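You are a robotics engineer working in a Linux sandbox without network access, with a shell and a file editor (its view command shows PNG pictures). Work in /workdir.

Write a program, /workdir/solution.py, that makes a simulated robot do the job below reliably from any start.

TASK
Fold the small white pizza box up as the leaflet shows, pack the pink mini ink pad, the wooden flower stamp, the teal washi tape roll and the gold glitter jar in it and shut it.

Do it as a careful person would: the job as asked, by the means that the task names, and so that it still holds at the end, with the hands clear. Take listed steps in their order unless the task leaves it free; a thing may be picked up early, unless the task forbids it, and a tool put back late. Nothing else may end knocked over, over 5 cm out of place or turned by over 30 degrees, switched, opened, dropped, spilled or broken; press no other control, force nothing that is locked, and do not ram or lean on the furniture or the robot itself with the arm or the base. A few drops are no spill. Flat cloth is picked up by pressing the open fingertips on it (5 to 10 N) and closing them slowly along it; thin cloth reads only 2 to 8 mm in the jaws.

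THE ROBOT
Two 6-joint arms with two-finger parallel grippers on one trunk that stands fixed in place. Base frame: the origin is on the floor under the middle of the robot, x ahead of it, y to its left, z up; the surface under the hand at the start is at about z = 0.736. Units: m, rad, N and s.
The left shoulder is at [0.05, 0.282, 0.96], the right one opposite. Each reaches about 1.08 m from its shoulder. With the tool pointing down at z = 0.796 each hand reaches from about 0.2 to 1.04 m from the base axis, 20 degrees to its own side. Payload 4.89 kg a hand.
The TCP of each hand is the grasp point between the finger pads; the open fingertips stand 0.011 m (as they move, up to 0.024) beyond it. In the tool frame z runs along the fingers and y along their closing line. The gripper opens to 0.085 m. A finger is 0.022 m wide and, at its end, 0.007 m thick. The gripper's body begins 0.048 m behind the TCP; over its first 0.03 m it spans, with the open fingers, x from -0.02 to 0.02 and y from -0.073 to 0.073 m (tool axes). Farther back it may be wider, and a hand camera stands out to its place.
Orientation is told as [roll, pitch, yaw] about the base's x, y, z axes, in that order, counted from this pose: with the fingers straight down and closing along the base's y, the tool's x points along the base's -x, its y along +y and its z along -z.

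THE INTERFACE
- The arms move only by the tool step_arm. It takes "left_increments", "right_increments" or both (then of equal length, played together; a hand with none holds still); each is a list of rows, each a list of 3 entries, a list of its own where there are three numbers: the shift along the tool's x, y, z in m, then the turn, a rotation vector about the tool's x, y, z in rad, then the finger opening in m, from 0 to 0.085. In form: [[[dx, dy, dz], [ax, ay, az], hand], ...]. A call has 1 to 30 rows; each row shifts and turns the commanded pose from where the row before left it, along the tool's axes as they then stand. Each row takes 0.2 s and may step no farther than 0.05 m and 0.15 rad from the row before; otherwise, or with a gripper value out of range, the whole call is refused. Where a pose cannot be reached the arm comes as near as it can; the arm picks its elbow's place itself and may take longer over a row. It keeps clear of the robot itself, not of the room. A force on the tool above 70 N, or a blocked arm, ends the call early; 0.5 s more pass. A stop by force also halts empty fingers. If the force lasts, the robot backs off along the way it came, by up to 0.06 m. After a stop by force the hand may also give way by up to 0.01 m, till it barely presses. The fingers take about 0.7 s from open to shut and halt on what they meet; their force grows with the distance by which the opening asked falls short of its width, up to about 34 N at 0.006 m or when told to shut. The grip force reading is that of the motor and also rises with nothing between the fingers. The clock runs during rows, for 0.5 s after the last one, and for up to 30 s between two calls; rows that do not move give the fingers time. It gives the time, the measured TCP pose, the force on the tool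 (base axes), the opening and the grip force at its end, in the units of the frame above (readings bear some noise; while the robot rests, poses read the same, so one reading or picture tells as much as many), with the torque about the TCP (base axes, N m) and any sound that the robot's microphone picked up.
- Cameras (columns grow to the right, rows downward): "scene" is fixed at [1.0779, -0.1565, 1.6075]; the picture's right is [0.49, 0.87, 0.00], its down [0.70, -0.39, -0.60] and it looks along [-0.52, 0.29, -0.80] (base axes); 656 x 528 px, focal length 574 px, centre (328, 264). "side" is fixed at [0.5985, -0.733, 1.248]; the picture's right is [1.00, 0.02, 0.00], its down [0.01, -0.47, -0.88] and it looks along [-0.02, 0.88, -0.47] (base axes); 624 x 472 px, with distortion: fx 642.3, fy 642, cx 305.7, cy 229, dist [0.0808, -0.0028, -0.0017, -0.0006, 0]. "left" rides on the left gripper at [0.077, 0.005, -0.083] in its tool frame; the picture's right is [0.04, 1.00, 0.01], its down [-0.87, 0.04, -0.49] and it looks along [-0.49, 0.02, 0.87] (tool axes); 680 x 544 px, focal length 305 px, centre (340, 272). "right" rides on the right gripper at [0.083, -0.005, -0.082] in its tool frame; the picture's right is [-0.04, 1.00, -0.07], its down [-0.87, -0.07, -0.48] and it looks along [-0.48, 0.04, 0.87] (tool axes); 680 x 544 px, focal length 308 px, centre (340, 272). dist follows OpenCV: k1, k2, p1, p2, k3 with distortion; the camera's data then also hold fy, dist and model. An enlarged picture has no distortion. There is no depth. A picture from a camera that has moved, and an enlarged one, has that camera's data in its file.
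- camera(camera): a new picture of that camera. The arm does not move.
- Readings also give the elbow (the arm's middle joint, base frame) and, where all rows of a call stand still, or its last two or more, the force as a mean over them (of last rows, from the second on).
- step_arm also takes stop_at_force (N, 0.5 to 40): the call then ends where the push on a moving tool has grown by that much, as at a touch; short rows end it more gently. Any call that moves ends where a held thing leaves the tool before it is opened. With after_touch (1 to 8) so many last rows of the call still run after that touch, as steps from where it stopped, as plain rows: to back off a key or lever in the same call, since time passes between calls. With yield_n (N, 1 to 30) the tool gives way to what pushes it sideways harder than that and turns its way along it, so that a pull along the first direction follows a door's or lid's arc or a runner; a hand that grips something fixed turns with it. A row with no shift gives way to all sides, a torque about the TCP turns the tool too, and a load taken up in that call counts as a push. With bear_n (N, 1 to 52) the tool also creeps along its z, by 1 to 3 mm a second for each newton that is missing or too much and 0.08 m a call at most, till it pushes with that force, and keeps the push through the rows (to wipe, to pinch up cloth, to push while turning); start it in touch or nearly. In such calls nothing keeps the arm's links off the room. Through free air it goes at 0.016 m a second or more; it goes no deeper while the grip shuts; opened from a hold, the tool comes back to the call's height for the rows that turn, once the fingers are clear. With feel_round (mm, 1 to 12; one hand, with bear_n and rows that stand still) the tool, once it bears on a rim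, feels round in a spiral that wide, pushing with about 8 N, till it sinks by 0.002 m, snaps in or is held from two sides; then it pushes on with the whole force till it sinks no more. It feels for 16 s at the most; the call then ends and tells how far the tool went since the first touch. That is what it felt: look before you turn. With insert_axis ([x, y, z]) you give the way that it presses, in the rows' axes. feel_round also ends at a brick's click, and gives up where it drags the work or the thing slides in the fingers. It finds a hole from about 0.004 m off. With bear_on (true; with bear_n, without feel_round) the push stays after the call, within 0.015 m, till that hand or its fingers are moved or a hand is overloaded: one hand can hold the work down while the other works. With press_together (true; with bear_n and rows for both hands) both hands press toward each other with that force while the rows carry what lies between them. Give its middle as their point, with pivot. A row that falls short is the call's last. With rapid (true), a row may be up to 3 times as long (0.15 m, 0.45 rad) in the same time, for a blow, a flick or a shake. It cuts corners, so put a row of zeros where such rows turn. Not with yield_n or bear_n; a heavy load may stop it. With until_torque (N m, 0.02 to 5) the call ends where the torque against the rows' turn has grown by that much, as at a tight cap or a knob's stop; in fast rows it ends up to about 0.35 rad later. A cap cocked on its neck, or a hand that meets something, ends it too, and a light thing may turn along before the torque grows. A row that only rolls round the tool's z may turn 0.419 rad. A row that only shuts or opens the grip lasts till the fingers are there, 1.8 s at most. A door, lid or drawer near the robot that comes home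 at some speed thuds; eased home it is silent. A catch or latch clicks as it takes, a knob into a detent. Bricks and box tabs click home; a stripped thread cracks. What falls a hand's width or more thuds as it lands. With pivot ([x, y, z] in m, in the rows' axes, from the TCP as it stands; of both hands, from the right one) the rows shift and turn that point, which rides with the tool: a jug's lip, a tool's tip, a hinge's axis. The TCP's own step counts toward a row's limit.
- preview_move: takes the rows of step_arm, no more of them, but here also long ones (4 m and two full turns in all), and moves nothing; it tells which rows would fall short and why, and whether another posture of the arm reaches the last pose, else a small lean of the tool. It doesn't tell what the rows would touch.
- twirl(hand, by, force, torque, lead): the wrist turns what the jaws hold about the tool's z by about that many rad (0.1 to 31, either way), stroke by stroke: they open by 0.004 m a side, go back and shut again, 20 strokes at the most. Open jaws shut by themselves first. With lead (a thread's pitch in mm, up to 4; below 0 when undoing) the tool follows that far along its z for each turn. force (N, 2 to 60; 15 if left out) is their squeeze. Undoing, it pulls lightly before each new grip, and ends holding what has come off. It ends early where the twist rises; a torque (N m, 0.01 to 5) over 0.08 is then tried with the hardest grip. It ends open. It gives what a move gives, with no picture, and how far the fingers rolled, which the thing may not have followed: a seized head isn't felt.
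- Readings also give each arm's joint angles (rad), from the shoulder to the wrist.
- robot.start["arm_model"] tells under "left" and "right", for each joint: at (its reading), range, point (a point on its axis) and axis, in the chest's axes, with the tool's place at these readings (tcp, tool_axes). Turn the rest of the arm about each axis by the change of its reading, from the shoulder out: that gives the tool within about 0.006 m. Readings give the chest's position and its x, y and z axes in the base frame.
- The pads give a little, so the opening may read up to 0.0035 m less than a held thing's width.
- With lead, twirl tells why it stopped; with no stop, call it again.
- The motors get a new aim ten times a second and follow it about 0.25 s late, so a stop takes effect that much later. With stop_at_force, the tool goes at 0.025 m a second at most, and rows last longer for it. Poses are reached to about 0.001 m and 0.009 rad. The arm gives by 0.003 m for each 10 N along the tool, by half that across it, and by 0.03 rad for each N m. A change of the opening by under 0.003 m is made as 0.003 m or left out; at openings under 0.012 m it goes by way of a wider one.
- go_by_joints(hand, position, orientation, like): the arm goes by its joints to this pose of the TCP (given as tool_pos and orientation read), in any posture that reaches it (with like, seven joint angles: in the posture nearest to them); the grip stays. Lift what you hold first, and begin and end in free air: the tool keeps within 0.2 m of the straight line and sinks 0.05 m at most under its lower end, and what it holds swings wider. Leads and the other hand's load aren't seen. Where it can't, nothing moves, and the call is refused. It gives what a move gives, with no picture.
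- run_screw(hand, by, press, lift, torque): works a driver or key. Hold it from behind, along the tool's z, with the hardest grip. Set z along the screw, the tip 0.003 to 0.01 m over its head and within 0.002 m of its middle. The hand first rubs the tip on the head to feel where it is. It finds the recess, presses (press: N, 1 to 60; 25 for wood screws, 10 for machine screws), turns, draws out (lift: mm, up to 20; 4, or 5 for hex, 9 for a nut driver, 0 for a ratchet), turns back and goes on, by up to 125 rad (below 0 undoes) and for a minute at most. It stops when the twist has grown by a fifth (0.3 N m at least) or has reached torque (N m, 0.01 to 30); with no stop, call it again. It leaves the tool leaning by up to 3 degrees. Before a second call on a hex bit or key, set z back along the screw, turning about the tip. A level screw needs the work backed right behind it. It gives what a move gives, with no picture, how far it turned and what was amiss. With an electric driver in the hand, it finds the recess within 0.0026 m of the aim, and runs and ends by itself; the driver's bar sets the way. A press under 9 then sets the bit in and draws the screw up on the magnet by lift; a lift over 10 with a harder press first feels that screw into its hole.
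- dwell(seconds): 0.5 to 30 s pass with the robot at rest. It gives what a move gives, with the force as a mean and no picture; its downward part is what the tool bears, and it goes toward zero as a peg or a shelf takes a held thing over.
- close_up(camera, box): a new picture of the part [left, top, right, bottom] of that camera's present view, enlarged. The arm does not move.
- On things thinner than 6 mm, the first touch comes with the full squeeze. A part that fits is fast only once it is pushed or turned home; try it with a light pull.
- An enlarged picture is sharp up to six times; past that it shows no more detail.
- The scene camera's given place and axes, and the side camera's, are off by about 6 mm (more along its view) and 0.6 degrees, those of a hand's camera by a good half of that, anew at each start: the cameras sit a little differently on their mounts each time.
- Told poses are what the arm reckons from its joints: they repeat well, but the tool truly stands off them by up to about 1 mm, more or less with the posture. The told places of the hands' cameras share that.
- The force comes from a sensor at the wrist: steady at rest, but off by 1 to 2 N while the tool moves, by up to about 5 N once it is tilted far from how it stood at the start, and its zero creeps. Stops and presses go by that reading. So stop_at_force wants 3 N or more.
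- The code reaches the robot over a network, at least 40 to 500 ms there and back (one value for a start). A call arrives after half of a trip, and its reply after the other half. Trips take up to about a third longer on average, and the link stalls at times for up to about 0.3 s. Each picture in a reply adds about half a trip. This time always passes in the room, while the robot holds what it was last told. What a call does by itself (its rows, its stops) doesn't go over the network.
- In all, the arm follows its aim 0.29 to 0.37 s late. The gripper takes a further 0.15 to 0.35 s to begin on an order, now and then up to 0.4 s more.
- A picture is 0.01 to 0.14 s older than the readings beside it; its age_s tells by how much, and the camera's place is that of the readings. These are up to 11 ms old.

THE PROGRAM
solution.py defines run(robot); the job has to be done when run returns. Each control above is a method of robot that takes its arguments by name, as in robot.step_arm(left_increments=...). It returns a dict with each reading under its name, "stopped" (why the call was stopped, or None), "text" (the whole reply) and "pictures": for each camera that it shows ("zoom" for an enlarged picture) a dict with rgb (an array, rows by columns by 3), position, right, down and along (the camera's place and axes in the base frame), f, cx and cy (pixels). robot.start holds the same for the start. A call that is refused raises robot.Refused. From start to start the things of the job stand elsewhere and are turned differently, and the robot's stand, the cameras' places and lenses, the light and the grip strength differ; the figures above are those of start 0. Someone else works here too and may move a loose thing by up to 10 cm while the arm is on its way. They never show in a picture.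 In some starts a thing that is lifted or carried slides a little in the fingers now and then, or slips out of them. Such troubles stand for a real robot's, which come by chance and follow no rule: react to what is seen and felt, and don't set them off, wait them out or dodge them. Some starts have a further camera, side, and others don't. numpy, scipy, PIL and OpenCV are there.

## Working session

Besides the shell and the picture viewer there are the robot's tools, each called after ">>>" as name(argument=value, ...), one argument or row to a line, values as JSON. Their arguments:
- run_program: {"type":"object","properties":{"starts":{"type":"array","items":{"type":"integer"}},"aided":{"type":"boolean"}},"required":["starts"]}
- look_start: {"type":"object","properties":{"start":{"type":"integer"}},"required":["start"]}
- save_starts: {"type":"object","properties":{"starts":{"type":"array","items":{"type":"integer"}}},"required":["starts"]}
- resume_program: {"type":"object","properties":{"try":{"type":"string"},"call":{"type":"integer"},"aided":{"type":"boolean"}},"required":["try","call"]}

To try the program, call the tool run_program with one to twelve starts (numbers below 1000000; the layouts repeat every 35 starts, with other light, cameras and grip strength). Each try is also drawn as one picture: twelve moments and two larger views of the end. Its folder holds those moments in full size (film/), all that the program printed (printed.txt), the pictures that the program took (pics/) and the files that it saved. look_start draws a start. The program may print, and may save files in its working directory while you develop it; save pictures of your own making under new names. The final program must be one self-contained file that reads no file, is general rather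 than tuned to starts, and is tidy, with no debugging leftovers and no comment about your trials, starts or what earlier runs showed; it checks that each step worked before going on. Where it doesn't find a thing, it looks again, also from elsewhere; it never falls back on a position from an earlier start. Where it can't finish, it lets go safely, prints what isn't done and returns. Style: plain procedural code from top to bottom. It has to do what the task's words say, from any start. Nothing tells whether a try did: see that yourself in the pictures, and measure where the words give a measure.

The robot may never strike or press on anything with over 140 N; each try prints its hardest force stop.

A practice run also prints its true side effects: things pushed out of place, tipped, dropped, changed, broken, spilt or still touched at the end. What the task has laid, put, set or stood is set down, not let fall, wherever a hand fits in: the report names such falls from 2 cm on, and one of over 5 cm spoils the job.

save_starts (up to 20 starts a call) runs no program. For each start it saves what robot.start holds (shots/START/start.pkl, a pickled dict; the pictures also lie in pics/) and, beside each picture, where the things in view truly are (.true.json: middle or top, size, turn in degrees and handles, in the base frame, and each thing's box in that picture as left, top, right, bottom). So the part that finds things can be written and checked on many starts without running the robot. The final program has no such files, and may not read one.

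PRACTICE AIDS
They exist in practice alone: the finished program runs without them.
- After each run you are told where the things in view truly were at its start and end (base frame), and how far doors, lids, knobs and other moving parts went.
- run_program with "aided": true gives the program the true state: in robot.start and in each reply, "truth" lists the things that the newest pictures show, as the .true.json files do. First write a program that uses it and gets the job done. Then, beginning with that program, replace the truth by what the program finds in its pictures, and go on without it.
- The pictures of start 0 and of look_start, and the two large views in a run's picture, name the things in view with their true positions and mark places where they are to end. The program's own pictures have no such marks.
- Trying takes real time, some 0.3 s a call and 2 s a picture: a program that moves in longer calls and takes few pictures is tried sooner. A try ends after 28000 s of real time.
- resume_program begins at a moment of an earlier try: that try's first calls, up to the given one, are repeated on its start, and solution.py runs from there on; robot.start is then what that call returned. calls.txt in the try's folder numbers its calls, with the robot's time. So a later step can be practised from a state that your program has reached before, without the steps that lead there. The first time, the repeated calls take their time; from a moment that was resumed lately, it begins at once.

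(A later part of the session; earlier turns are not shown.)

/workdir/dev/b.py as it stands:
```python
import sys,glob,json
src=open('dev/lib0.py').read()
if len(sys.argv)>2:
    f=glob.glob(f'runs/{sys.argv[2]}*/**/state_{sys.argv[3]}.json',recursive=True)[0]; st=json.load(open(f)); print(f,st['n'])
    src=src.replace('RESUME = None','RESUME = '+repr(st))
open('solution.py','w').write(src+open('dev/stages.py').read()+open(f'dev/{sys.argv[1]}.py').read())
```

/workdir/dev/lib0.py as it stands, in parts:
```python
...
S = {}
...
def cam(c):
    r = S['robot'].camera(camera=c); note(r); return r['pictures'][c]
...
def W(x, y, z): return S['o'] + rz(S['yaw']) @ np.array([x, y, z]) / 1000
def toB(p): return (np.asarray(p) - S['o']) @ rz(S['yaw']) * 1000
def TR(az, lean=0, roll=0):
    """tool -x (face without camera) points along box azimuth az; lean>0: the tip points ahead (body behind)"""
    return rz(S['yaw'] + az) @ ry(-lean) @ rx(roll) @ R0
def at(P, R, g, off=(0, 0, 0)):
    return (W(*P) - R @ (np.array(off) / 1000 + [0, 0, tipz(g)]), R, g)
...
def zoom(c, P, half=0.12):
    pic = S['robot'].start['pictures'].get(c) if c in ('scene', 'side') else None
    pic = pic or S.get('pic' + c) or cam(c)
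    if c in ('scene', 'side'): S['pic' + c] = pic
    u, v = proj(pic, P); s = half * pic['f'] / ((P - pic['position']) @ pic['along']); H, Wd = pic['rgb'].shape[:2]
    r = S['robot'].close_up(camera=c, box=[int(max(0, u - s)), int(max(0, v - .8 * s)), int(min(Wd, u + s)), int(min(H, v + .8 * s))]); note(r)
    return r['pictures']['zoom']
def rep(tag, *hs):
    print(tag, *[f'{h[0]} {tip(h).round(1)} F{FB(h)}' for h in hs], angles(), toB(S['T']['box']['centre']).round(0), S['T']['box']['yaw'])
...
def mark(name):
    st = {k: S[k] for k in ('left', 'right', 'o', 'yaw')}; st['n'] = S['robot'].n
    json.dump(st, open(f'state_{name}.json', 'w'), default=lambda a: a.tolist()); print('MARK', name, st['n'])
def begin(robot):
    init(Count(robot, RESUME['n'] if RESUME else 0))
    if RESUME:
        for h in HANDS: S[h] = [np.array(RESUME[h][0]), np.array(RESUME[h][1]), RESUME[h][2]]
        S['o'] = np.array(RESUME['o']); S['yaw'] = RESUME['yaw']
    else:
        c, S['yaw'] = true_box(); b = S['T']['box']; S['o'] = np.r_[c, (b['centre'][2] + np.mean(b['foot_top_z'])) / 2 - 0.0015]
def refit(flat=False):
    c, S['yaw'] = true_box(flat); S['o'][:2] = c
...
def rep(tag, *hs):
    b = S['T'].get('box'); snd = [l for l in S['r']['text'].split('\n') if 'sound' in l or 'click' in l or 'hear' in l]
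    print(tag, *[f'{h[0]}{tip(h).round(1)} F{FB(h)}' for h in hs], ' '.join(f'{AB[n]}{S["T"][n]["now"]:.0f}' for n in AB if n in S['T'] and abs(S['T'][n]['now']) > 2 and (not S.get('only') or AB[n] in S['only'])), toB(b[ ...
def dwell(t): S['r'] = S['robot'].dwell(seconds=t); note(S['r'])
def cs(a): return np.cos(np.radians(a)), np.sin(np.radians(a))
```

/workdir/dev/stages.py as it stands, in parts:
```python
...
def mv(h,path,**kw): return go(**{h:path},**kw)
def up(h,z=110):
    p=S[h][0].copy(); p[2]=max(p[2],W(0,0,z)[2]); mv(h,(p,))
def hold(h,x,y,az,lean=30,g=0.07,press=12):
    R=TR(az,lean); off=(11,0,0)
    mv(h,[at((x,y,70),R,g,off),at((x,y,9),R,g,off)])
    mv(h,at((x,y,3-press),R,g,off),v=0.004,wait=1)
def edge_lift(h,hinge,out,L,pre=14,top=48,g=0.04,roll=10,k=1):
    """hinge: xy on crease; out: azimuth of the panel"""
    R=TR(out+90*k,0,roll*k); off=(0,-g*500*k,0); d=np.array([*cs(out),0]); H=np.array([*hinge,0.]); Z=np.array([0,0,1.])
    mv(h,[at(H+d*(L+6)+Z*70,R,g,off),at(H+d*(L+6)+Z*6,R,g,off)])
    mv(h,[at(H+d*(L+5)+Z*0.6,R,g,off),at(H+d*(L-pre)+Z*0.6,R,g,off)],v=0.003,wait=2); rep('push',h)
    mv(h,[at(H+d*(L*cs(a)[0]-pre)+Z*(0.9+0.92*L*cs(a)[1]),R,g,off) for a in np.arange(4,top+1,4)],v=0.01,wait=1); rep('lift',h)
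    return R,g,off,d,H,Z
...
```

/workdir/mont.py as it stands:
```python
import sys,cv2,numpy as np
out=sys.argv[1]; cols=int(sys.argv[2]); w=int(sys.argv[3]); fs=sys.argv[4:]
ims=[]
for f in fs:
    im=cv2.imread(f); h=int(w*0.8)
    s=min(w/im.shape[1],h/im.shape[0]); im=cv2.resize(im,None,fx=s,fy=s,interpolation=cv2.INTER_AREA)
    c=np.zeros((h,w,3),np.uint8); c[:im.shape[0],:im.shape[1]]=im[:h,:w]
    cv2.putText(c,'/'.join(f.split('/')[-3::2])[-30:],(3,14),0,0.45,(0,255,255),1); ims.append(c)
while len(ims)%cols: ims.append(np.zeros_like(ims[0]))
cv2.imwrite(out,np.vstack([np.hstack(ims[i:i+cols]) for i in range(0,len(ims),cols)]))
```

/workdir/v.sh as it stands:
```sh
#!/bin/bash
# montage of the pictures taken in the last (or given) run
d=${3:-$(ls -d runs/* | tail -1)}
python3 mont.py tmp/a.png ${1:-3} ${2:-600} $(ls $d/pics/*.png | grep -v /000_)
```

```bash
cd /workdir && cat > dev/e8.py <<'EOF'
def run(robot):
    begin(robot); S['only']=['LS','RS','LFE','RFE','FW','WT','IW']
    up('left',50); refit()
    hold('left',-50,20,0,g=0.07,press=14); rep('hold','left')
    up('right',100)
    h='right'
    g=0.08;k=-1;out=-90;L=82.4;pre=14
    R=TR(out+90*k,0,10*k); off=(0,-g*500*k,0); d=np.array([*cs(out),0]); H=np.array([0,-81.6,0.]); Z=np.array([0,0,1.])
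    A=lambda r,z: at(H+d*r+Z*z,R,g,off)
    mv(h,[A(L+6,70),A(L+6,6)])
    mv(h,[A(L+5,0.6),A(L-pre,0.6)],v=0.003,wait=2); rep('push',h)
    for r,z in [(66,15),(61,29),(55,39),(46,45),(32,42),(20,32),(0,28),(-10,27),(-20,23)]:
        mv(h,A(r,z),v=0.005,wait=1); rep((r,z),h)
    zoom('side',W(0,-70,25),0.12); dwell(3)
    mv(h,[A(20,32),A(45,40),A(45,95)],v=0.01,wait=1); rep('free',h)
    zoom('side',W(0,-70,25),0.12)
    mark('lift')
    refit()
    R=TR(180); g=0.04
    B=lambda y,z,g=0.04: at((0,y-g*500,z),R,g)
    mv(h,[B(-130,95),B(-130,68)]); rep('under',h)
    for a in [0,15,30,45,60,75,90]:
        mv(h,B(-80+33*cs(a)[1]-4,42+28*cs(a)[0]),v=0.005,wait=2); rep(a,h)
        if a in (45,90): zoom('side',W(0,-70,25),0.09)
    for a in [20,40,60,75,90]:
        y=-73.7+24*cs(a)[0]; z=42-24*cs(a)[1]
        mv(h,B(y,z,(y+83.3)/1000),v=0.003,wait=3); rep(a,h)
        if a in (40,90): zoom('side',W(0,-70,25),0.09)
    mv(h,(None,None,0.0),wait=3); rep('sq',h); print(S['r']['right_grip_width'])
    mv(h,(None,None,0.04),wait=3); rep('open',h)
    up(h,120); rep('up',h); cam('right');zoom('scene',W(0,-30,25),0.12)
    mark('front')
EOF
python3 dev/b.py e8 015 ears
```

```text
runs/015_start0/state_ears.json 38
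```

>>> resume_program(
  try="015_start0",
  call=38,
  aided=true,
)

```text
start 0: the program ran to its end; ended at 171 s after 44 calls; force stops 0; side effects: kit box is still touched; picture: runs/018_start0/film.png
truly, at the start (base frame, m): small white pizza box middle [0.529, 0.179, 0.737], turned -103.0 degrees; pink mini ink pad middle [0.54, -0.125, 0.755], turned -128.0 degrees; small white pizza box inside top [0.531, 0.179, 0.738], turned -103.0 degrees; wooden flower stamp middle [0.573, -0.053, 0.756], turned -129.0 degrees; teal washi tape roll middle [0.61, -0.187, 0.753], turned 85.0 degrees; gold glitter jar middle [0.651, -0.105, 0.757], turned -58.0 degrees; small white pizza box left side middle [0.55, 0.273, 0.737], turned to 0.0 degrees (shut 90.0, open 0.0); small white pizza box left back ear middle [0.648, 0.25, 0.737], turned to 0.0 degrees (shut 90.0, open 0.0); small white pizza box back wall middle [0.628, 0.157, 0.737], turned to -0.0 degrees (shut 90.0, open 0.0); small white pizza box left front ear middle [0.451, 0.296, 0.737], turned to 0.0 degrees (shut 90.0, open 0.0); small white pizza box front wall middle [0.43, 0.202, 0.737], turned to -0.0 degrees (shut 90.0, open 0.0); small white pizza box wall top middle [0.408, 0.207, 0.737], turned to 0.0 degrees (shut 90.0, open 0.0); small white pizza box right side middle [0.508, 0.086, 0.737], turned to 0.0 degrees (shut 90.0, open 0.0); small white pizza box left lid wing middle [0.743, 0.219, 0.737], turned to 0.0 degrees (shut 90.0, open 0.0); small white pizza box right back ear middle [0.606, 0.064, 0.737], turned to 0.0 degrees (shut 90.0, open 0.0); small white pizza box lid middle [0.721, 0.135, 0.737], turned to 0.0 degrees (shut 90.0, open 0.0)
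truly, at the end (base frame, m): small white pizza box middle [0.538, 0.179, 0.737], turned -102.0 degrees; pink mini ink pad middle [0.54, -0.125, 0.755], turned -128.0 degrees; small white pizza box inside top [0.54, 0.179, 0.738], turned -102.0 degrees; wooden flower stamp middle [0.573, -0.053, 0.756], turned -129.0 degrees; teal washi tape roll middle [0.61, -0.187, 0.753], turned 85.0 degrees; gold glitter jar middle [0.651, -0.105, 0.757], turned -58.0 degrees; small white pizza box left side middle [0.556, 0.262, 0.755], turned to 66.0 degrees (shut 90.0, open 0.0); small white pizza box left back ear middle [0.64, 0.226, 0.762], turned to 59.5 degrees (shut 90.0, open 0.0); small white pizza box left front ear middle [0.473, 0.257, 0.765], turned to 86.5 degrees (shut 90.0, open 0.0); small white pizza box back wall middle [0.637, 0.158, 0.737], turned to 0.0 degrees (shut 90.0, open 0.0); small white pizza box right front ear middle [0.447, 0.135, 0.765], turned to 87.0 degrees (shut 90.0, open 0.0); small white pizza box front wall middle [0.439, 0.2, 0.737], turned to -0.0 degrees (shut 90.0, open 0.0); small white pizza box wall top middle [0.417, 0.205, 0.737], turned to 7.3 degrees (shut 90.0, open 0.0); small white pizza box right back ear middle [0.604, 0.1, 0.764], turned to 82.5 degrees (shut 90.0, open 0.0); small white pizza box right side middle [0.521, 0.097, 0.755], turned to 65.8 degrees (shut 90.0, open 0.0); small white pizza box inner wall middle [0.395, 0.21, 0.74], turned to -1.3 degrees (shut 90.0, open 0.0)
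truly, parts that move: small white pizza box left side turns from 90 (shut) to 0 (open) degrees: 0 at the start, 0 to 66 on the way, 66 at the end; small white pizza box left back ear turns from 90 (shut) to 0 (open) degrees: 0 at the start, 0 to 76.5 on the way, 59.5 at the end; small white pizza box back wall turns from 90 (shut) to 0 (open) degrees: -0 at the start, -0 to 0.1 on the way, 0 at the end; small white pizza box left front ear turns from 90 (shut) to 0 (open) degrees: 0 at the start, 0 to 86.5 on the way, 86.5 at the end; small white pizza box front wall turns from 90 (shut) to 0 (open) degrees: -0 at the start, -0 to 6.2 on the way, -0 at the end; small white pizza box wall top turns from 90 (shut) to 0 (open) degrees: 0 at the start, 0 to 18.8 on the way, 7.3 at the end; small white pizza box right side turns from 90 (shut) to 0 (open) degrees: 0 at the start, 0 to 65.8 on the way, 65.8 at the end; small white pizza box left lid wing turns from 90 (shut) to 0 (open) degrees: 0 at the start, 0 to 0 on the way, 0 at the end
hold l[-40.2  21.1   7.3] F[ 4.6 -4.9 36.6] LS66 RS66 LFE86 RFE87 [0. 0. 2.] t0
push r[   0.  -116.3    6.7] F[  3.4 -14.6   0.1] LS66 RS66 LFE86 RFE87 [-2.  6.  2.] t0
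(66, 15) r[  -0.1 -113.1   21.4] F[  2.8 -14.    2.1] LS66 RS66 LFE86 RFE87 WT10 IW10 [-2.  6.  2.] t0
(61, 29) r[   0.  -106.5   37.3] F[  3.3 -10.5   3.2] LS66 RS66 LFE86 RFE87 FW6 WT19 IW15 [-2.  7.  2.] t0
(55, 39) r[ -0.1 -96.4  45.9] F[ 1.2 -0.3  0.1] LS66 RS66 LFE86 RFE87 WT7 [-2.  7.  2.] t0
(46, 45) r[ -0.4 -87.4  51.5] F[ 1.1 -0.3 -0.3] LS66 RS66 LFE86 RFE87 WT7 [-1.  7.  2.] t0
(32, 42) r[ -0.1 -73.6  49.3] F[ 1.  -0.4  0.1] LS66 RS66 LFE86 RFE87 WT7 [-1.  7.  2.] t0
(20, 32) r[ -0.4 -61.9  38.6] F[0.7 0.2 0.1] LS66 RS66 LFE86 RFE87 WT7 [-1.  7.  2.] t0
(0, 28) r[ -0.4 -42.1  34.7] F[ 1.3 -0.5 -0.4] LS66 RS66 LFE86 RFE87 WT7 [-1.  6.  2.] t0
(-10, 27) r[ -0.7 -32.   33.5] F[ 0.6  0.5 -0.1] LS66 RS66 LFE86 RFE87 WT7 [-1.  6.  2.] t0
(-20, 23) r[ -0.9 -21.7  30.2] F[ 0.7 -0.1  0.4] LS66 RS66 LFE86 RFE87 WT7 [-1.  6.  2.] t0
free r[ -0.5 -86.5 101.8] F[ 1.1 -0.1 -0.1] LS66 RS66 LFE86 RFE87 WT7 [-1.  6.  2.] t0
MARK lift 59
under r[  -0.8 -150.    68.3] F[ 0.5 -0.6  0.2] LS66 RS66 LFE86 RFE87 WT7 [ 0. -0.  2.] t0
0 r[  -0.6 -103.5   69.7] F[ 0.5 -0.2  0.3] LS66 RS66 LFE86 RFE87 WT7 [ 0. -0.  2.] t0
15 r[ -0.6 -95.2  68.8] F[-0.  -0.3  0. ] LS66 RS66 LFE86 RFE87 WT7 [ 0. -0.  2.] t0
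30 r[ -0.2 -86.7  65.9] F[-0.1 -0.6  0. ] LS66 RS66 LFE86 RFE87 WT7 [ 0. -0.  2.] t0
45 r[ -0.6 -80.2  61.8] F[ 0.1 -0.3  0.4] LS66 RS66 LFE86 RFE87 WT7 [ 0. -0.  2.] t0
60 r[ -0.1 -74.7  56.3] F[0.4 0.2 0.2] LS66 RS66 LFE86 RFE87 WT7 [ 0. -0.  2.] t0
75 r[ -0.5 -71.9  49.6] F[1.3 0.3 0.5] LS66 RS66 LFE86 RFE87 WT7 [ 0. -0.  2.] t0
90 r[ -0.4 -70.5  42.1] F[0.4 0.3 0.5] LS66 RS66 LFE86 RFE87 WT7 [ 0. -0.  2.] t0
20 r[ -0.5 -66.8  33.6] F[ 0.1 -0.5  0.4] LS66 RS66 LFE86 RFE87 WT7 [ 0. -0.  2.] t0
40 r[ -0.5 -69.   26.8] F[-0.2 -0.1  0. ] LS66 RS66 LFE86 RFE87 WT7 [ 0. -0.  2.] t0
60 r[ -0.5 -71.7  20.8] F[ 0.1 -0.5  0.8] LS66 RS66 LFE86 RFE87 WT7 [ 0. -0.  2.] t0
75 r[ -0.6 -74.3  18.8] F[ 0.1  0.4 -0.1] LS66 RS66 LFE86 RFE87 WT7 [ 0. -0.  2.] t0
90 r[ -0.5 -77.6  18.1] F[0.4 0.1 0.2] LS66 RS66 LFE86 RFE87 WT7 [ 0. -0.  2.] t0
sq r[ -0.  -77.8  17.3] F[0.2 0.4 0.1] LS66 RS66 LFE86 RFE87 WT7 [ 0. -0.  2.] t0
0.0
open r[ -1.  -78.   19.4] F[0.1 0.3 0.5] LS66 RS66 LFE86 RFE87 WT7 [ 0. -0.  2.] t0
up r[ -0.8 -77.6  97.8] F[0.6 0.2 0. ] LS66 RS66 LFE86 RFE87 WT7 [ 0. -0.  2.] t0
MARK front 82
```

```bash
cd /workdir && ./v.sh 4 450
```

```text
(no output)
```

View /workdir/tmp/a.png

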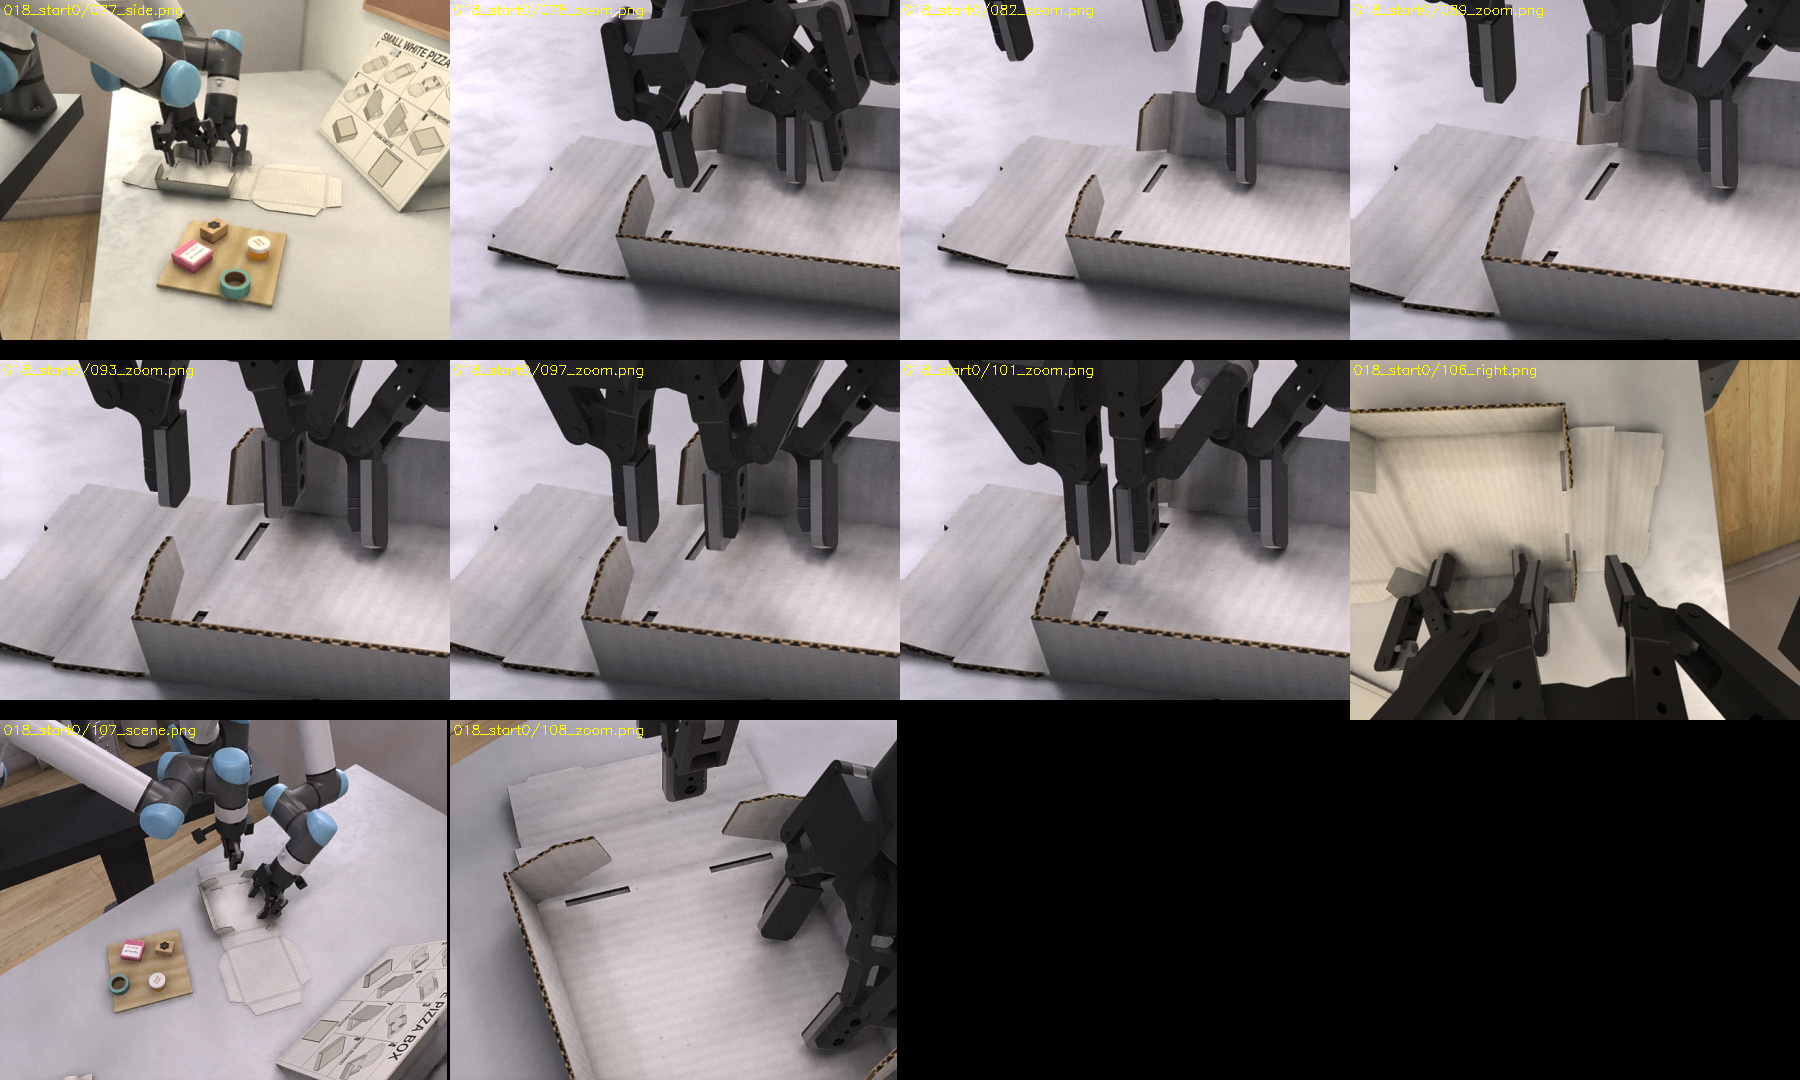

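```bash
cd /workdir && cat > dev/e8.py <<'EOF'
def chain(fw,wt,iw,r,n):
    p=np.array([-81.6,1.5]); 
    for a,L in ((fw,39.1),(fw+wt,6.6),(fw+wt+iw,r)): p=p+L*np.array([-cs(a)[0],cs(a)[1]])
    return p+n*np.array([-cs(a)[1],-cs(a)[0]])
def run(robot):
    begin(robot); S['only']=['LS','RS','LFE','RFE','FW','WT','IW']
    up('left',50); refit()
    hold('left',-50,8,0,g=0.06,press=12); rep('hold','left')
    up('right',100)
    h='right'
    R,g,off,d,H,Z=edge_lift(h,(0,-120.7),-90,43.3,pre=15,top=52,k=-1)
    mv(h,[at(H+d*52+Z*30,R,g,off),at(H+d*52+Z*50,R,g,off)],v=0.015); rep('rel',h)
    refit()
    R=TR(180); g=0.04
    B=lambda y,z,g=0.04: at((0,y-g*500,z),R,g)
    mv(h,[B(-182,50),B(-182,4)]); rep('under',h)
    mark('under')
    N=lambda *a: B(*(chain(*a,9)-[5,7.5]))
    for a in [(3,28,8,33),(8,40,12,31),(12,60,14,30),(14,85,15,28),(30,85,15,26),(45,85,15,25),(60,85,15,24),(75,85,15,23),(88,85,15,22)]:
        mv(h,N(*a),v=0.004,wait=1); rep(a,h)
        if a[0] in (14,60,88): zoom('side',W(0,-90,25),0.09)
    mark('rolled')
    for a in [20,40,60,75,90]:
        y=-73.7+24*cs(a)[0]; z=42-24*cs(a)[1]
        mv(h,B(y,z,(y+83.3)/1000),v=0.003,wait=3); rep(a,h)
        if a in (40,90): zoom('side',W(0,-70,25),0.09)
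    mv(h,(None,None,0.0),wait=3); rep('sq',h); print(S['r']['right_grip_width'])
    mv(h,(None,None,0.04),wait=3); rep('open',h)
    up(h,120); rep('up',h); cam('right');zoom('scene',W(0,-30,25),0.12)
    mark('front')
EOF
python3 dev/b.py e8 015 ears
```

```text
runs/015_start0/state_ears.json 38
```

>>> resume_program(
  try="015_start0",
  call=38,
  aided=true,
)

```text
start 0: the program ran to its end; ended at 159 s after 36 calls; force stops 0; side effects: kit box is still touched; picture: runs/019_start0/film.png
truly, at the start (base frame, m): small white pizza box middle [0.529, 0.179, 0.737], turned -103.0 degrees; pink mini ink pad middle [0.54, -0.125, 0.755], turned -128.0 degrees; small white pizza box inside top [0.531, 0.179, 0.738], turned -103.0 degrees; wooden flower stamp middle [0.573, -0.053, 0.756], turned -129.0 degrees; teal washi tape roll middle [0.61, -0.187, 0.753], turned 85.0 degrees; gold glitter jar middle [0.651, -0.105, 0.757], turned -58.0 degrees; small white pizza box left side middle [0.55, 0.273, 0.737], turned to 0.0 degrees (shut 90.0, open 0.0); small white pizza box left back ear middle [0.648, 0.25, 0.737], turned to 0.0 degrees (shut 90.0, open 0.0); small white pizza box back wall middle [0.628, 0.157, 0.737], turned to -0.0 degrees (shut 90.0, open 0.0); small white pizza box left front ear middle [0.451, 0.296, 0.737], turned to 0.0 degrees (shut 90.0, open 0.0); small white pizza box front wall middle [0.43, 0.202, 0.737], turned to -0.0 degrees (shut 90.0, open 0.0); small white pizza box wall top middle [0.408, 0.207, 0.737], turned to 0.0 degrees (shut 90.0, open 0.0); small white pizza box right side middle [0.508, 0.086, 0.737], turned to 0.0 degrees (shut 90.0, open 0.0); small white pizza box left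 lid wing middle [0.743, 0.219, 0.737], turned to 0.0 degrees (shut 90.0, open 0.0); small white pizza box right back ear middle [0.606, 0.064, 0.737], turned to 0.0 degrees (shut 90.0, open 0.0); small white pizza box lid middle [0.721, 0.135, 0.737], turned to 0.0 degrees (shut 90.0, open 0.0)
truly, at the end (base frame, m): small white pizza box middle [0.54, 0.18, 0.737], turned -102.0 degrees; pink mini ink pad middle [0.54, -0.125, 0.755], turned -128.0 degrees; small white pizza box inside top [0.541, 0.179, 0.738], turned -102.0 degrees; wooden flower stamp middle [0.573, -0.053, 0.756], turned -129.0 degrees; teal washi tape roll middle [0.61, -0.187, 0.753], turned 85.0 degrees; gold glitter jar middle [0.651, -0.105, 0.757], turned -58.0 degrees; small white pizza box left side middle [0.557, 0.263, 0.755], turned to 65.5 degrees (shut 90.0, open 0.0); small white pizza box left back ear middle [0.635, 0.226, 0.764], turned to 76.4 degrees (shut 90.0, open 0.0); small white pizza box left front ear middle [0.474, 0.257, 0.765], turned to 86.5 degrees (shut 90.0, open 0.0); small white pizza box right front ear middle [0.449, 0.135, 0.765], turned to 87.0 degrees (shut 90.0, open 0.0); small white pizza box back wall middle [0.639, 0.159, 0.737], turned to 0.0 degrees (shut 90.0, open 0.0); small white pizza box front wall middle [0.441, 0.2, 0.737], turned to 0.5 degrees (shut 90.0, open 0.0); small white pizza box wall top middle [0.418, 0.205, 0.738], turned to 16.2 degrees (shut 90.0, open 0.0); small white pizza box inner wall middle [0.398, 0.209, 0.746], turned to 3.6 degrees (shut 90.0, open 0.0); small white pizza box right side middle [0.523, 0.097, 0.755], turned to 65.8 degrees (shut 90.0, open 0.0); small white pizza box right back ear middle [0.606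, 0.1, 0.764], turned to 82.5 degrees (shut 90.0, open 0.0)
truly, parts that move: small white pizza box left side turns from 90 (shut) to 0 (open) degrees: 0 at the start, 0 to 65.5 on the way, 65.5 at the end; small white pizza box left back ear turns from 90 (shut) to 0 (open) degrees: 0 at the start, 0 to 76.5 on the way, 76.4 at the end; small white pizza box back wall turns from 90 (shut) to 0 (open) degrees: -0 at the start, -0 to 0.1 on the way, 0 at the end; small white pizza box left front ear turns from 90 (shut) to 0 (open) degrees: 0 at the start, 0 to 86.5 on the way, 86.5 at the end; small white pizza box front wall turns from 90 (shut) to 0 (open) degrees: -0 at the start, -0 to 1 on the way, 0.5 at the end; small white pizza box wall top turns from 90 (shut) to 0 (open) degrees: 0 at the start, 0 to 40 on the way, 16.2 at the end; small white pizza box right side turns from 90 (shut) to 0 (open) degrees: 0 at the start, 0 to 65.8 on the way, 65.8 at the end; small white pizza box left lid wing turns from 90 (shut) to 0 (open) degrees: 0 at the start, 0 to 0 on the way, 0 at the end
hold l[-40.    8.6   8.1] F[ 3.1 -4.6 31.8] LS66 RS66 LFE86 RFE87 [0. 0. 2.] t0
push r[  -0.8 -134.8    4.2] F[  2.6 -13.    0.1] LS66 RS66 LFE86 RFE87 [-2.  8.  2.] t0
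lift r[  -1.1 -116.2   39.1] F[ 2.4 -9.9  7. ] LS66 RS66 LFE86 RFE87 WT40 IW17 [-2.  8.  2.] t0
rel r[  -0.2 -152.6   53.1] F[ 0.6  0.5 -0.9] LS66 RS66 LFE86 RFE87 WT16 IW3 [-2.  8.  2.] t0
under r[  -0.6 -201.9    4.5] F[ 0.5 -0.4  0.3] LS66 RS66 LFE86 RFE87 WT16 IW3 [0. 0. 2.] t0
MARK under 48
(3, 28, 8, 33) r[  -0.9 -183.9   13.3] F[ 0.4 -3.8  1.2] LS66 RS66 LFE86 RFE87 WT23 IW7 [0. 0. 2.] t0
(8, 40, 12, 31) r[  -0.4 -172.5   26.5] F[-0.2 -0.6 -0.3] LS66 RS66 LFE86 RFE87 WT16 IW4 [0. 0. 2.] t0
(12, 60, 14, 30) r[  -0.6 -157.8   37.8] F[ 0.5 -0.2  0.6] LS66 RS66 LFE86 RFE87 WT16 IW4 [0. 0. 2.] t0
(14, 85, 15, 28) r[  -0.6 -140.5   38.8] F[-0.2 -0.4 -0.3] LS66 RS66 LFE86 RFE87 WT16 IW4 [0. 0. 2.] t0
(30, 85, 15, 26) r[  -1.  -127.8   45.2] F[ 0.1 -1.1  0.2] LS66 RS66 LFE86 RFE87 WT16 IW4 [0. 0. 2.] t0
(45, 85, 15, 25) r[  -0.9 -114.9   48.3] F[-0.2 -0.2 -0.2] LS66 RS66 LFE86 RFE87 WT16 IW4 [0. 0. 2.] t0
(60, 85, 15, 24) r[  -0.9 -100.9   48.6] F[ 0.1 -0.6  0.1] LS66 RS66 LFE86 RFE87 WT16 IW4 [0. 0. 2.] t0
(75, 85, 15, 23) r[ -0.5 -89.4  45.2] F[ 0.5 -0.4  0.4] LS66 RS66 LFE86 RFE87 WT16 IW4 [0. 0. 2.] t0
(88, 85, 15, 22) r[ -0.9 -78.8  39.8] F[ 0.3 -0.6  0.1] LS66 RS66 LFE86 RFE87 WT16 IW4 [0. 0. 2.] t0
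MARK rolled 61
20 r[ -0.4 -67.8  34.3] F[ 0.7 -0.3  0.5] LS66 RS66 LFE86 RFE87 WT16 IW4 [0. 0. 2.] t0
40 r[ -0.7 -69.5  26.8] F[-0.1  0.4  0.5] LS66 RS66 LFE86 RFE87 WT16 IW4 [0. 0. 2.] t0
60 r[ -1.1 -72.9  21.5] F[-0.1  0.2  0.2] LS66 RS66 LFE86 RFE87 WT16 IW4 [0. 0. 2.] t0
75 r[ -0.3 -75.8  19.1] F[0.6 0.6 0. ] LS66 RS66 LFE86 RFE87 WT16 IW4 [0. 0. 2.] t0
90 r[ -0.2 -78.3  18.5] F[ 0.7  0.4 -0.1] LS66 RS66 LFE86 RFE87 WT16 IW4 [0. 0. 2.] t0
sq r[ -0.7 -78.5  18.1] F[ 0.5  0.3 -0.1] LS66 RS66 LFE86 RFE87 WT16 IW4 [0. 0. 2.] t0
0.0
open r[ -0.4 -78.9  20. ] F[ 0.7  0.1 -0.2] LS66 RS66 LFE86 RFE87 WT16 IW4 [0. 0. 2.] t0
up r[ -0.8 -78.9  97.6] F[ 0.2  0.1 -0.4] LS66 RS66 LFE86 RFE87 WT16 IW4 [0. 0. 2.] t0
MARK front 74
```

```bash
cd /workdir && ./v.sh 4 450
```

```text
(no output)
```

View /workdir/tmp/a.png

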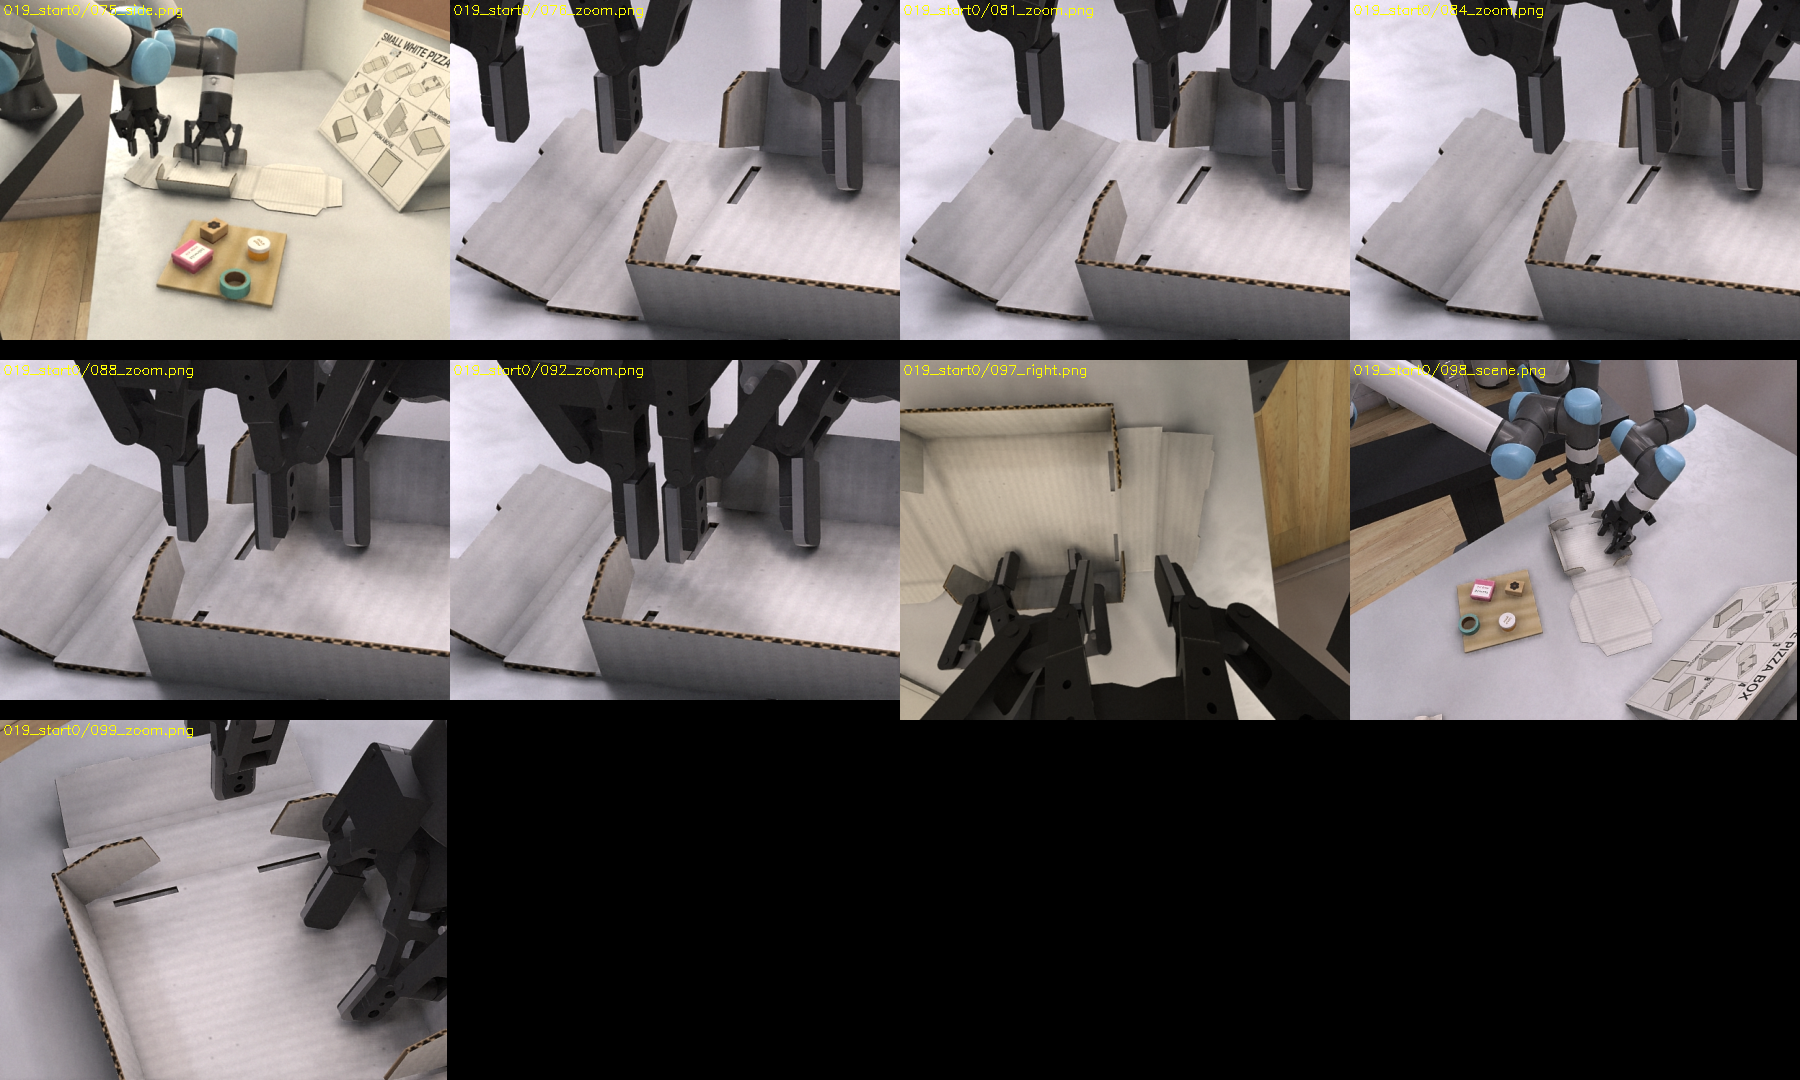

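```bash
cd /workdir && cat > dev/e9.py <<'EOF'
def chain(fw,wt,iw,r,n):
    p=np.array([-81.6,1.5]); 
    for a,L in ((fw,39.1),(fw+wt,6.6),(fw+wt+iw,r)): p=p+L*np.array([-cs(a)[0],cs(a)[1]])
    return p+n*np.array([-cs(a)[1],-cs(a)[0]])
def run(robot):
    begin(robot); S['only']=['LS','RS','LFE','RFE','FW','WT','IW']
    h='right'
    R=TR(180); g=0.04
    B=lambda y,z,g=0.04: at((0,y-g*500,z),R,g)
    for y,z in [(-158,8),(-151,15),(-142,21),(-132,25),(-122,28)]:
        mv(h,B(y-11,z),v=0.004,wait=1); rep((y,z),h)
    N=lambda *a: B(*(chain(*a,7)-[5,7.5]))
    for a in [(14,75,20,21),(30,75,20,21),(45,75,20,21),(60,75,20,21),(75,75,20,21),(88,80,20,21)]:
        mv(h,N(*a),v=0.004,wait=1); rep(a,h)
        if a[0] in (14,60,88): zoom('side',W(0,-90,25),0.09)
    mark('rolled')
    if S['T']['front wall']['now']<30: return
    for a in [20,40,60,75,90]:
        y=-73.7+24*cs(a)[0]; z=42-24*cs(a)[1]
        mv(h,B(y,z,(y+83.3)/1000),v=0.003,wait=3); rep(a,h)
        if a in (40,90): zoom('side',W(0,-70,25),0.09)
    mv(h,(None,None,0.0),wait=3); rep('sq',h); print(S['r']['right_grip_width'])
    mv(h,(None,None,0.04),wait=3); rep('open',h)
    up(h,120); rep('up',h); cam('right')
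    mark('front')
EOF
python3 dev/b.py e9 019 under
```

```text
runs/019_start0/state_under.json 48
```

>>> resume_program(
  try="019_start0",
  call=48,
  aided=true,
)

```text
start 0: the program ran to its end; ended at 146 s after 15 calls; force stops 0; side effects: kit box is still touched; picture: runs/020_start0/film.png
truly, at the start (base frame, m): small white pizza box middle [0.529, 0.179, 0.737], turned -103.0 degrees; pink mini ink pad middle [0.54, -0.125, 0.755], turned -128.0 degrees; small white pizza box inside top [0.531, 0.179, 0.738], turned -103.0 degrees; wooden flower stamp middle [0.573, -0.053, 0.756], turned -129.0 degrees; teal washi tape roll middle [0.61, -0.187, 0.753], turned 85.0 degrees; gold glitter jar middle [0.651, -0.105, 0.757], turned -58.0 degrees; small white pizza box left side middle [0.55, 0.273, 0.737], turned to 0.0 degrees (shut 90.0, open 0.0); small white pizza box left back ear middle [0.648, 0.25, 0.737], turned to 0.0 degrees (shut 90.0, open 0.0); small white pizza box back wall middle [0.628, 0.157, 0.737], turned to -0.0 degrees (shut 90.0, open 0.0); small white pizza box left front ear middle [0.451, 0.296, 0.737], turned to 0.0 degrees (shut 90.0, open 0.0); small white pizza box front wall middle [0.43, 0.202, 0.737], turned to -0.0 degrees (shut 90.0, open 0.0); small white pizza box wall top middle [0.408, 0.207, 0.737], turned to 0.0 degrees (shut 90.0, open 0.0); small white pizza box right side middle [0.508, 0.086, 0.737], turned to 0.0 degrees (shut 90.0, open 0.0); small white pizza box left lid wing middle [0.743, 0.219, 0.737], turned to 0.0 degrees (shut 90.0, open 0.0); small white pizza box right back ear middle [0.606, 0.064, 0.737], turned to 0.0 degrees (shut 90.0, open 0.0); small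 white pizza box lid middle [0.721, 0.135, 0.737], turned to 0.0 degrees (shut 90.0, open 0.0)
truly, at the end (base frame, m): small white pizza box middle [0.54, 0.18, 0.737], turned -102.0 degrees; pink mini ink pad middle [0.54, -0.125, 0.755], turned -128.0 degrees; small white pizza box inside top [0.542, 0.179, 0.738], turned -102.0 degrees; wooden flower stamp middle [0.573, -0.053, 0.756], turned -129.0 degrees; teal washi tape roll middle [0.61, -0.187, 0.753], turned 85.0 degrees; gold glitter jar middle [0.651, -0.105, 0.757], turned -58.0 degrees; small white pizza box left side middle [0.557, 0.263, 0.755], turned to 65.5 degrees (shut 90.0, open 0.0); small white pizza box front wall middle [0.441, 0.2, 0.737], turned to 0.6 degrees (shut 90.0, open 0.0); small white pizza box right front ear middle [0.45, 0.135, 0.765], turned to 87.0 degrees (shut 90.0, open 0.0); small white pizza box left front ear middle [0.475, 0.257, 0.765], turned to 86.5 degrees (shut 90.0, open 0.0); small white pizza box wall top middle [0.419, 0.205, 0.738], turned to 15.6 degrees (shut 90.0, open 0.0); small white pizza box left back ear middle [0.635, 0.226, 0.764], turned to 76.4 degrees (shut 90.0, open 0.0); small white pizza box inner wall middle [0.398, 0.209, 0.746], turned to 2.7 degrees (shut 90.0, open 0.0); small white pizza box back wall middle [0.639, 0.159, 0.737], turned to 0.0 degrees (shut 90.0, open 0.0); small white pizza box right side middle [0.523, 0.097, 0.755], turned to 65.8 degrees (shut 90.0, open 0.0); small white pizza box right back ear middle [0.607, 0.101, 0.764], turned to 82.5 degrees (shut 90.0, open 0.0)
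truly, parts that move: small white pizza box left side turns from 90 (shut) to 0 (open) degrees: 0 at the start, 0 to 65.5 on the way, 65.5 at the end; small white pizza box left back ear turns from 90 (shut) to 0 (open) degrees: 0 at the start, 0 to 76.5 on the way, 76.4 at the end; small white pizza box back wall turns from 90 (shut) to 0 (open) degrees: -0 at the start, -0 to 0.1 on the way, 0 at the end; small white pizza box left front ear turns from 90 (shut) to 0 (open) degrees: 0 at the start, 0 to 86.5 on the way, 86.5 at the end; small white pizza box front wall turns from 90 (shut) to 0 (open) degrees: -0 at the start, -0 to 3.9 on the way, 0.6 at the end; small white pizza box wall top turns from 90 (shut) to 0 (open) degrees: 0 at the start, 0 to 40 on the way, 15.6 at the end; small white pizza box right side turns from 90 (shut) to 0 (open) degrees: 0 at the start, 0 to 65.8 on the way, 65.8 at the end; small white pizza box left lid wing turns from 90 (shut) to 0 (open) degrees: 0 at the start, 0 to 0 on the way, 0 at the end
(-158, 8) r[  -0.9 -189.9    8. ] F[-0.5 -3.6  0. ] LS66 RS66 LFE86 RFE87 WT19 IW5 [0. 0. 2.] t0
(-151, 15) r[  -0.9 -183.2   15.2] F[-0.2 -3.7  0.9] LS66 RS66 LFE86 RFE87 WT24 IW7 [0. 0. 2.] t0
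(-142, 21) r[  -0.9 -174.3   21. ] F[-0. -4.  1.] LS66 RS66 LFE86 RFE87 FW3 WT31 IW10 [0. 0. 2.] t0
(-132, 25) r[  -0.8 -164.3   25.4] F[-0.4 -4.3  1.7] LS66 RS66 LFE86 RFE87 FW4 WT37 IW13 [0. 0. 2.] t0
(-122, 28) r[  -0.7 -153.5   27.6] F[ 0.1 -0.8  0.1] LS66 RS66 LFE86 RFE87 WT16 IW3 [0. 0. 2.] t0
(14, 75, 20, 21) r[  -0.3 -144.3   31.8] F[ 0.5 -0.2  0.1] LS66 RS66 LFE86 RFE87 WT16 IW3 [0. 0. 2.] t0
(30, 75, 20, 21) r[  -0.3 -132.3   40.5] F[ 0.2 -1.  -0.3] LS66 RS66 LFE86 RFE87 WT16 IW3 [0. 0. 2.] t0
(45, 75, 20, 21) r[  -0.7 -118.9   45.9] F[-0.4 -0.4  0.2] LS66 RS66 LFE86 RFE87 WT16 IW3 [0. 0. 2.] t0
(60, 75, 20, 21) r[  -0.9 -105.    47.7] F[ 0.4 -0.1  0.5] LS66 RS66 LFE86 RFE87 WT16 IW3 [0. 0. 2.] t0
(75, 75, 20, 21) r[ -0.6 -90.8  45.8] F[ 0.2 -1.   0.3] LS66 RS66 LFE86 RFE87 WT16 IW3 [0. 0. 2.] t0
(88, 80, 20, 21) r[ -0.2 -79.5  38.5] F[ 0.5 -0.2  0.6] LS66 RS66 LFE86 RFE87 WT16 IW3 [0. 0. 2.] t0
MARK rolled 63
```

```bash
cd /workdir && cat > dev/e9.py <<'EOF'
def chain(fw,wt,iw,r,n):
    p=np.array([-81.6,1.5]); 
    for a,L in ((fw,39.1),(fw+wt,6.6),(fw+wt+iw,r)): p=p+L*np.array([-cs(a)[0],cs(a)[1]])
    return p+n*np.array([-cs(a)[1],-cs(a)[0]])
def run(robot):
    begin(robot); S['only']=['LS','RS','LFE','RFE','FW','WT','IW']
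    h='right'
    B=lambda y,z,g=0.0,roll=0: at((0,y,z),TR(180,0,roll),g,(0,-g*500,0))
    mv(h,B(-182,4),wait=4)
    for y,z in [(-158,8),(-151,15),(-142,21),(-132,25),(-122,28)]:
        mv(h,B(y-11,z),v=0.004,wait=1); rep((y,z),h)
    N=lambda *a: B(*(chain(*a,7)-[5,7.5]))
    for a in [(14,75,20,21),(30,75,20,21),(45,75,20,21),(60,75,20,21),(75,75,20,21),(88,80,20,21)]:
        mv(h,N(*a),v=0.004,wait=1); rep(a,h)
        if a[0] in (14,60,88): zoom('side',W(0,-90,25),0.09)
    mark('rolled')
    if S['T']['front wall']['now']<30: return
    y,z=chain(*a,7)-[5,7.5]
    mv(h,B(y,z,0,15),wait=1); rep('roll',h); print(toB(S[h][0]))
    for g in [.013,.02,.03,.04]: mv(h,B(y,z,g,15),wait=3); rep(g,h)
    mv(h,B(y,z,.04,0),wait=1); rep('unroll',h)
    for a in [20,40,60,75,90]:
        y=-73.7+22*cs(a)[0]; z=42-22*cs(a)[1]
        mv(h,B(y,z,(y+83.3)/1000),v=0.003,wait=3); rep(a,h)
        if a in (40,90): zoom('side',W(0,-70,25),0.09)
    mv(h,(None,None,0.0),wait=3); rep('sq',h); print(S['r']['right_grip_width'])
    mv(h,(None,None,0.04),wait=3); rep('open',h)
    up(h,120); rep('up',h); cam('right')
    mark('front')
EOF
python3 dev/b.py e9 019 under
```

```text
runs/019_start0/state_under.json 48
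```

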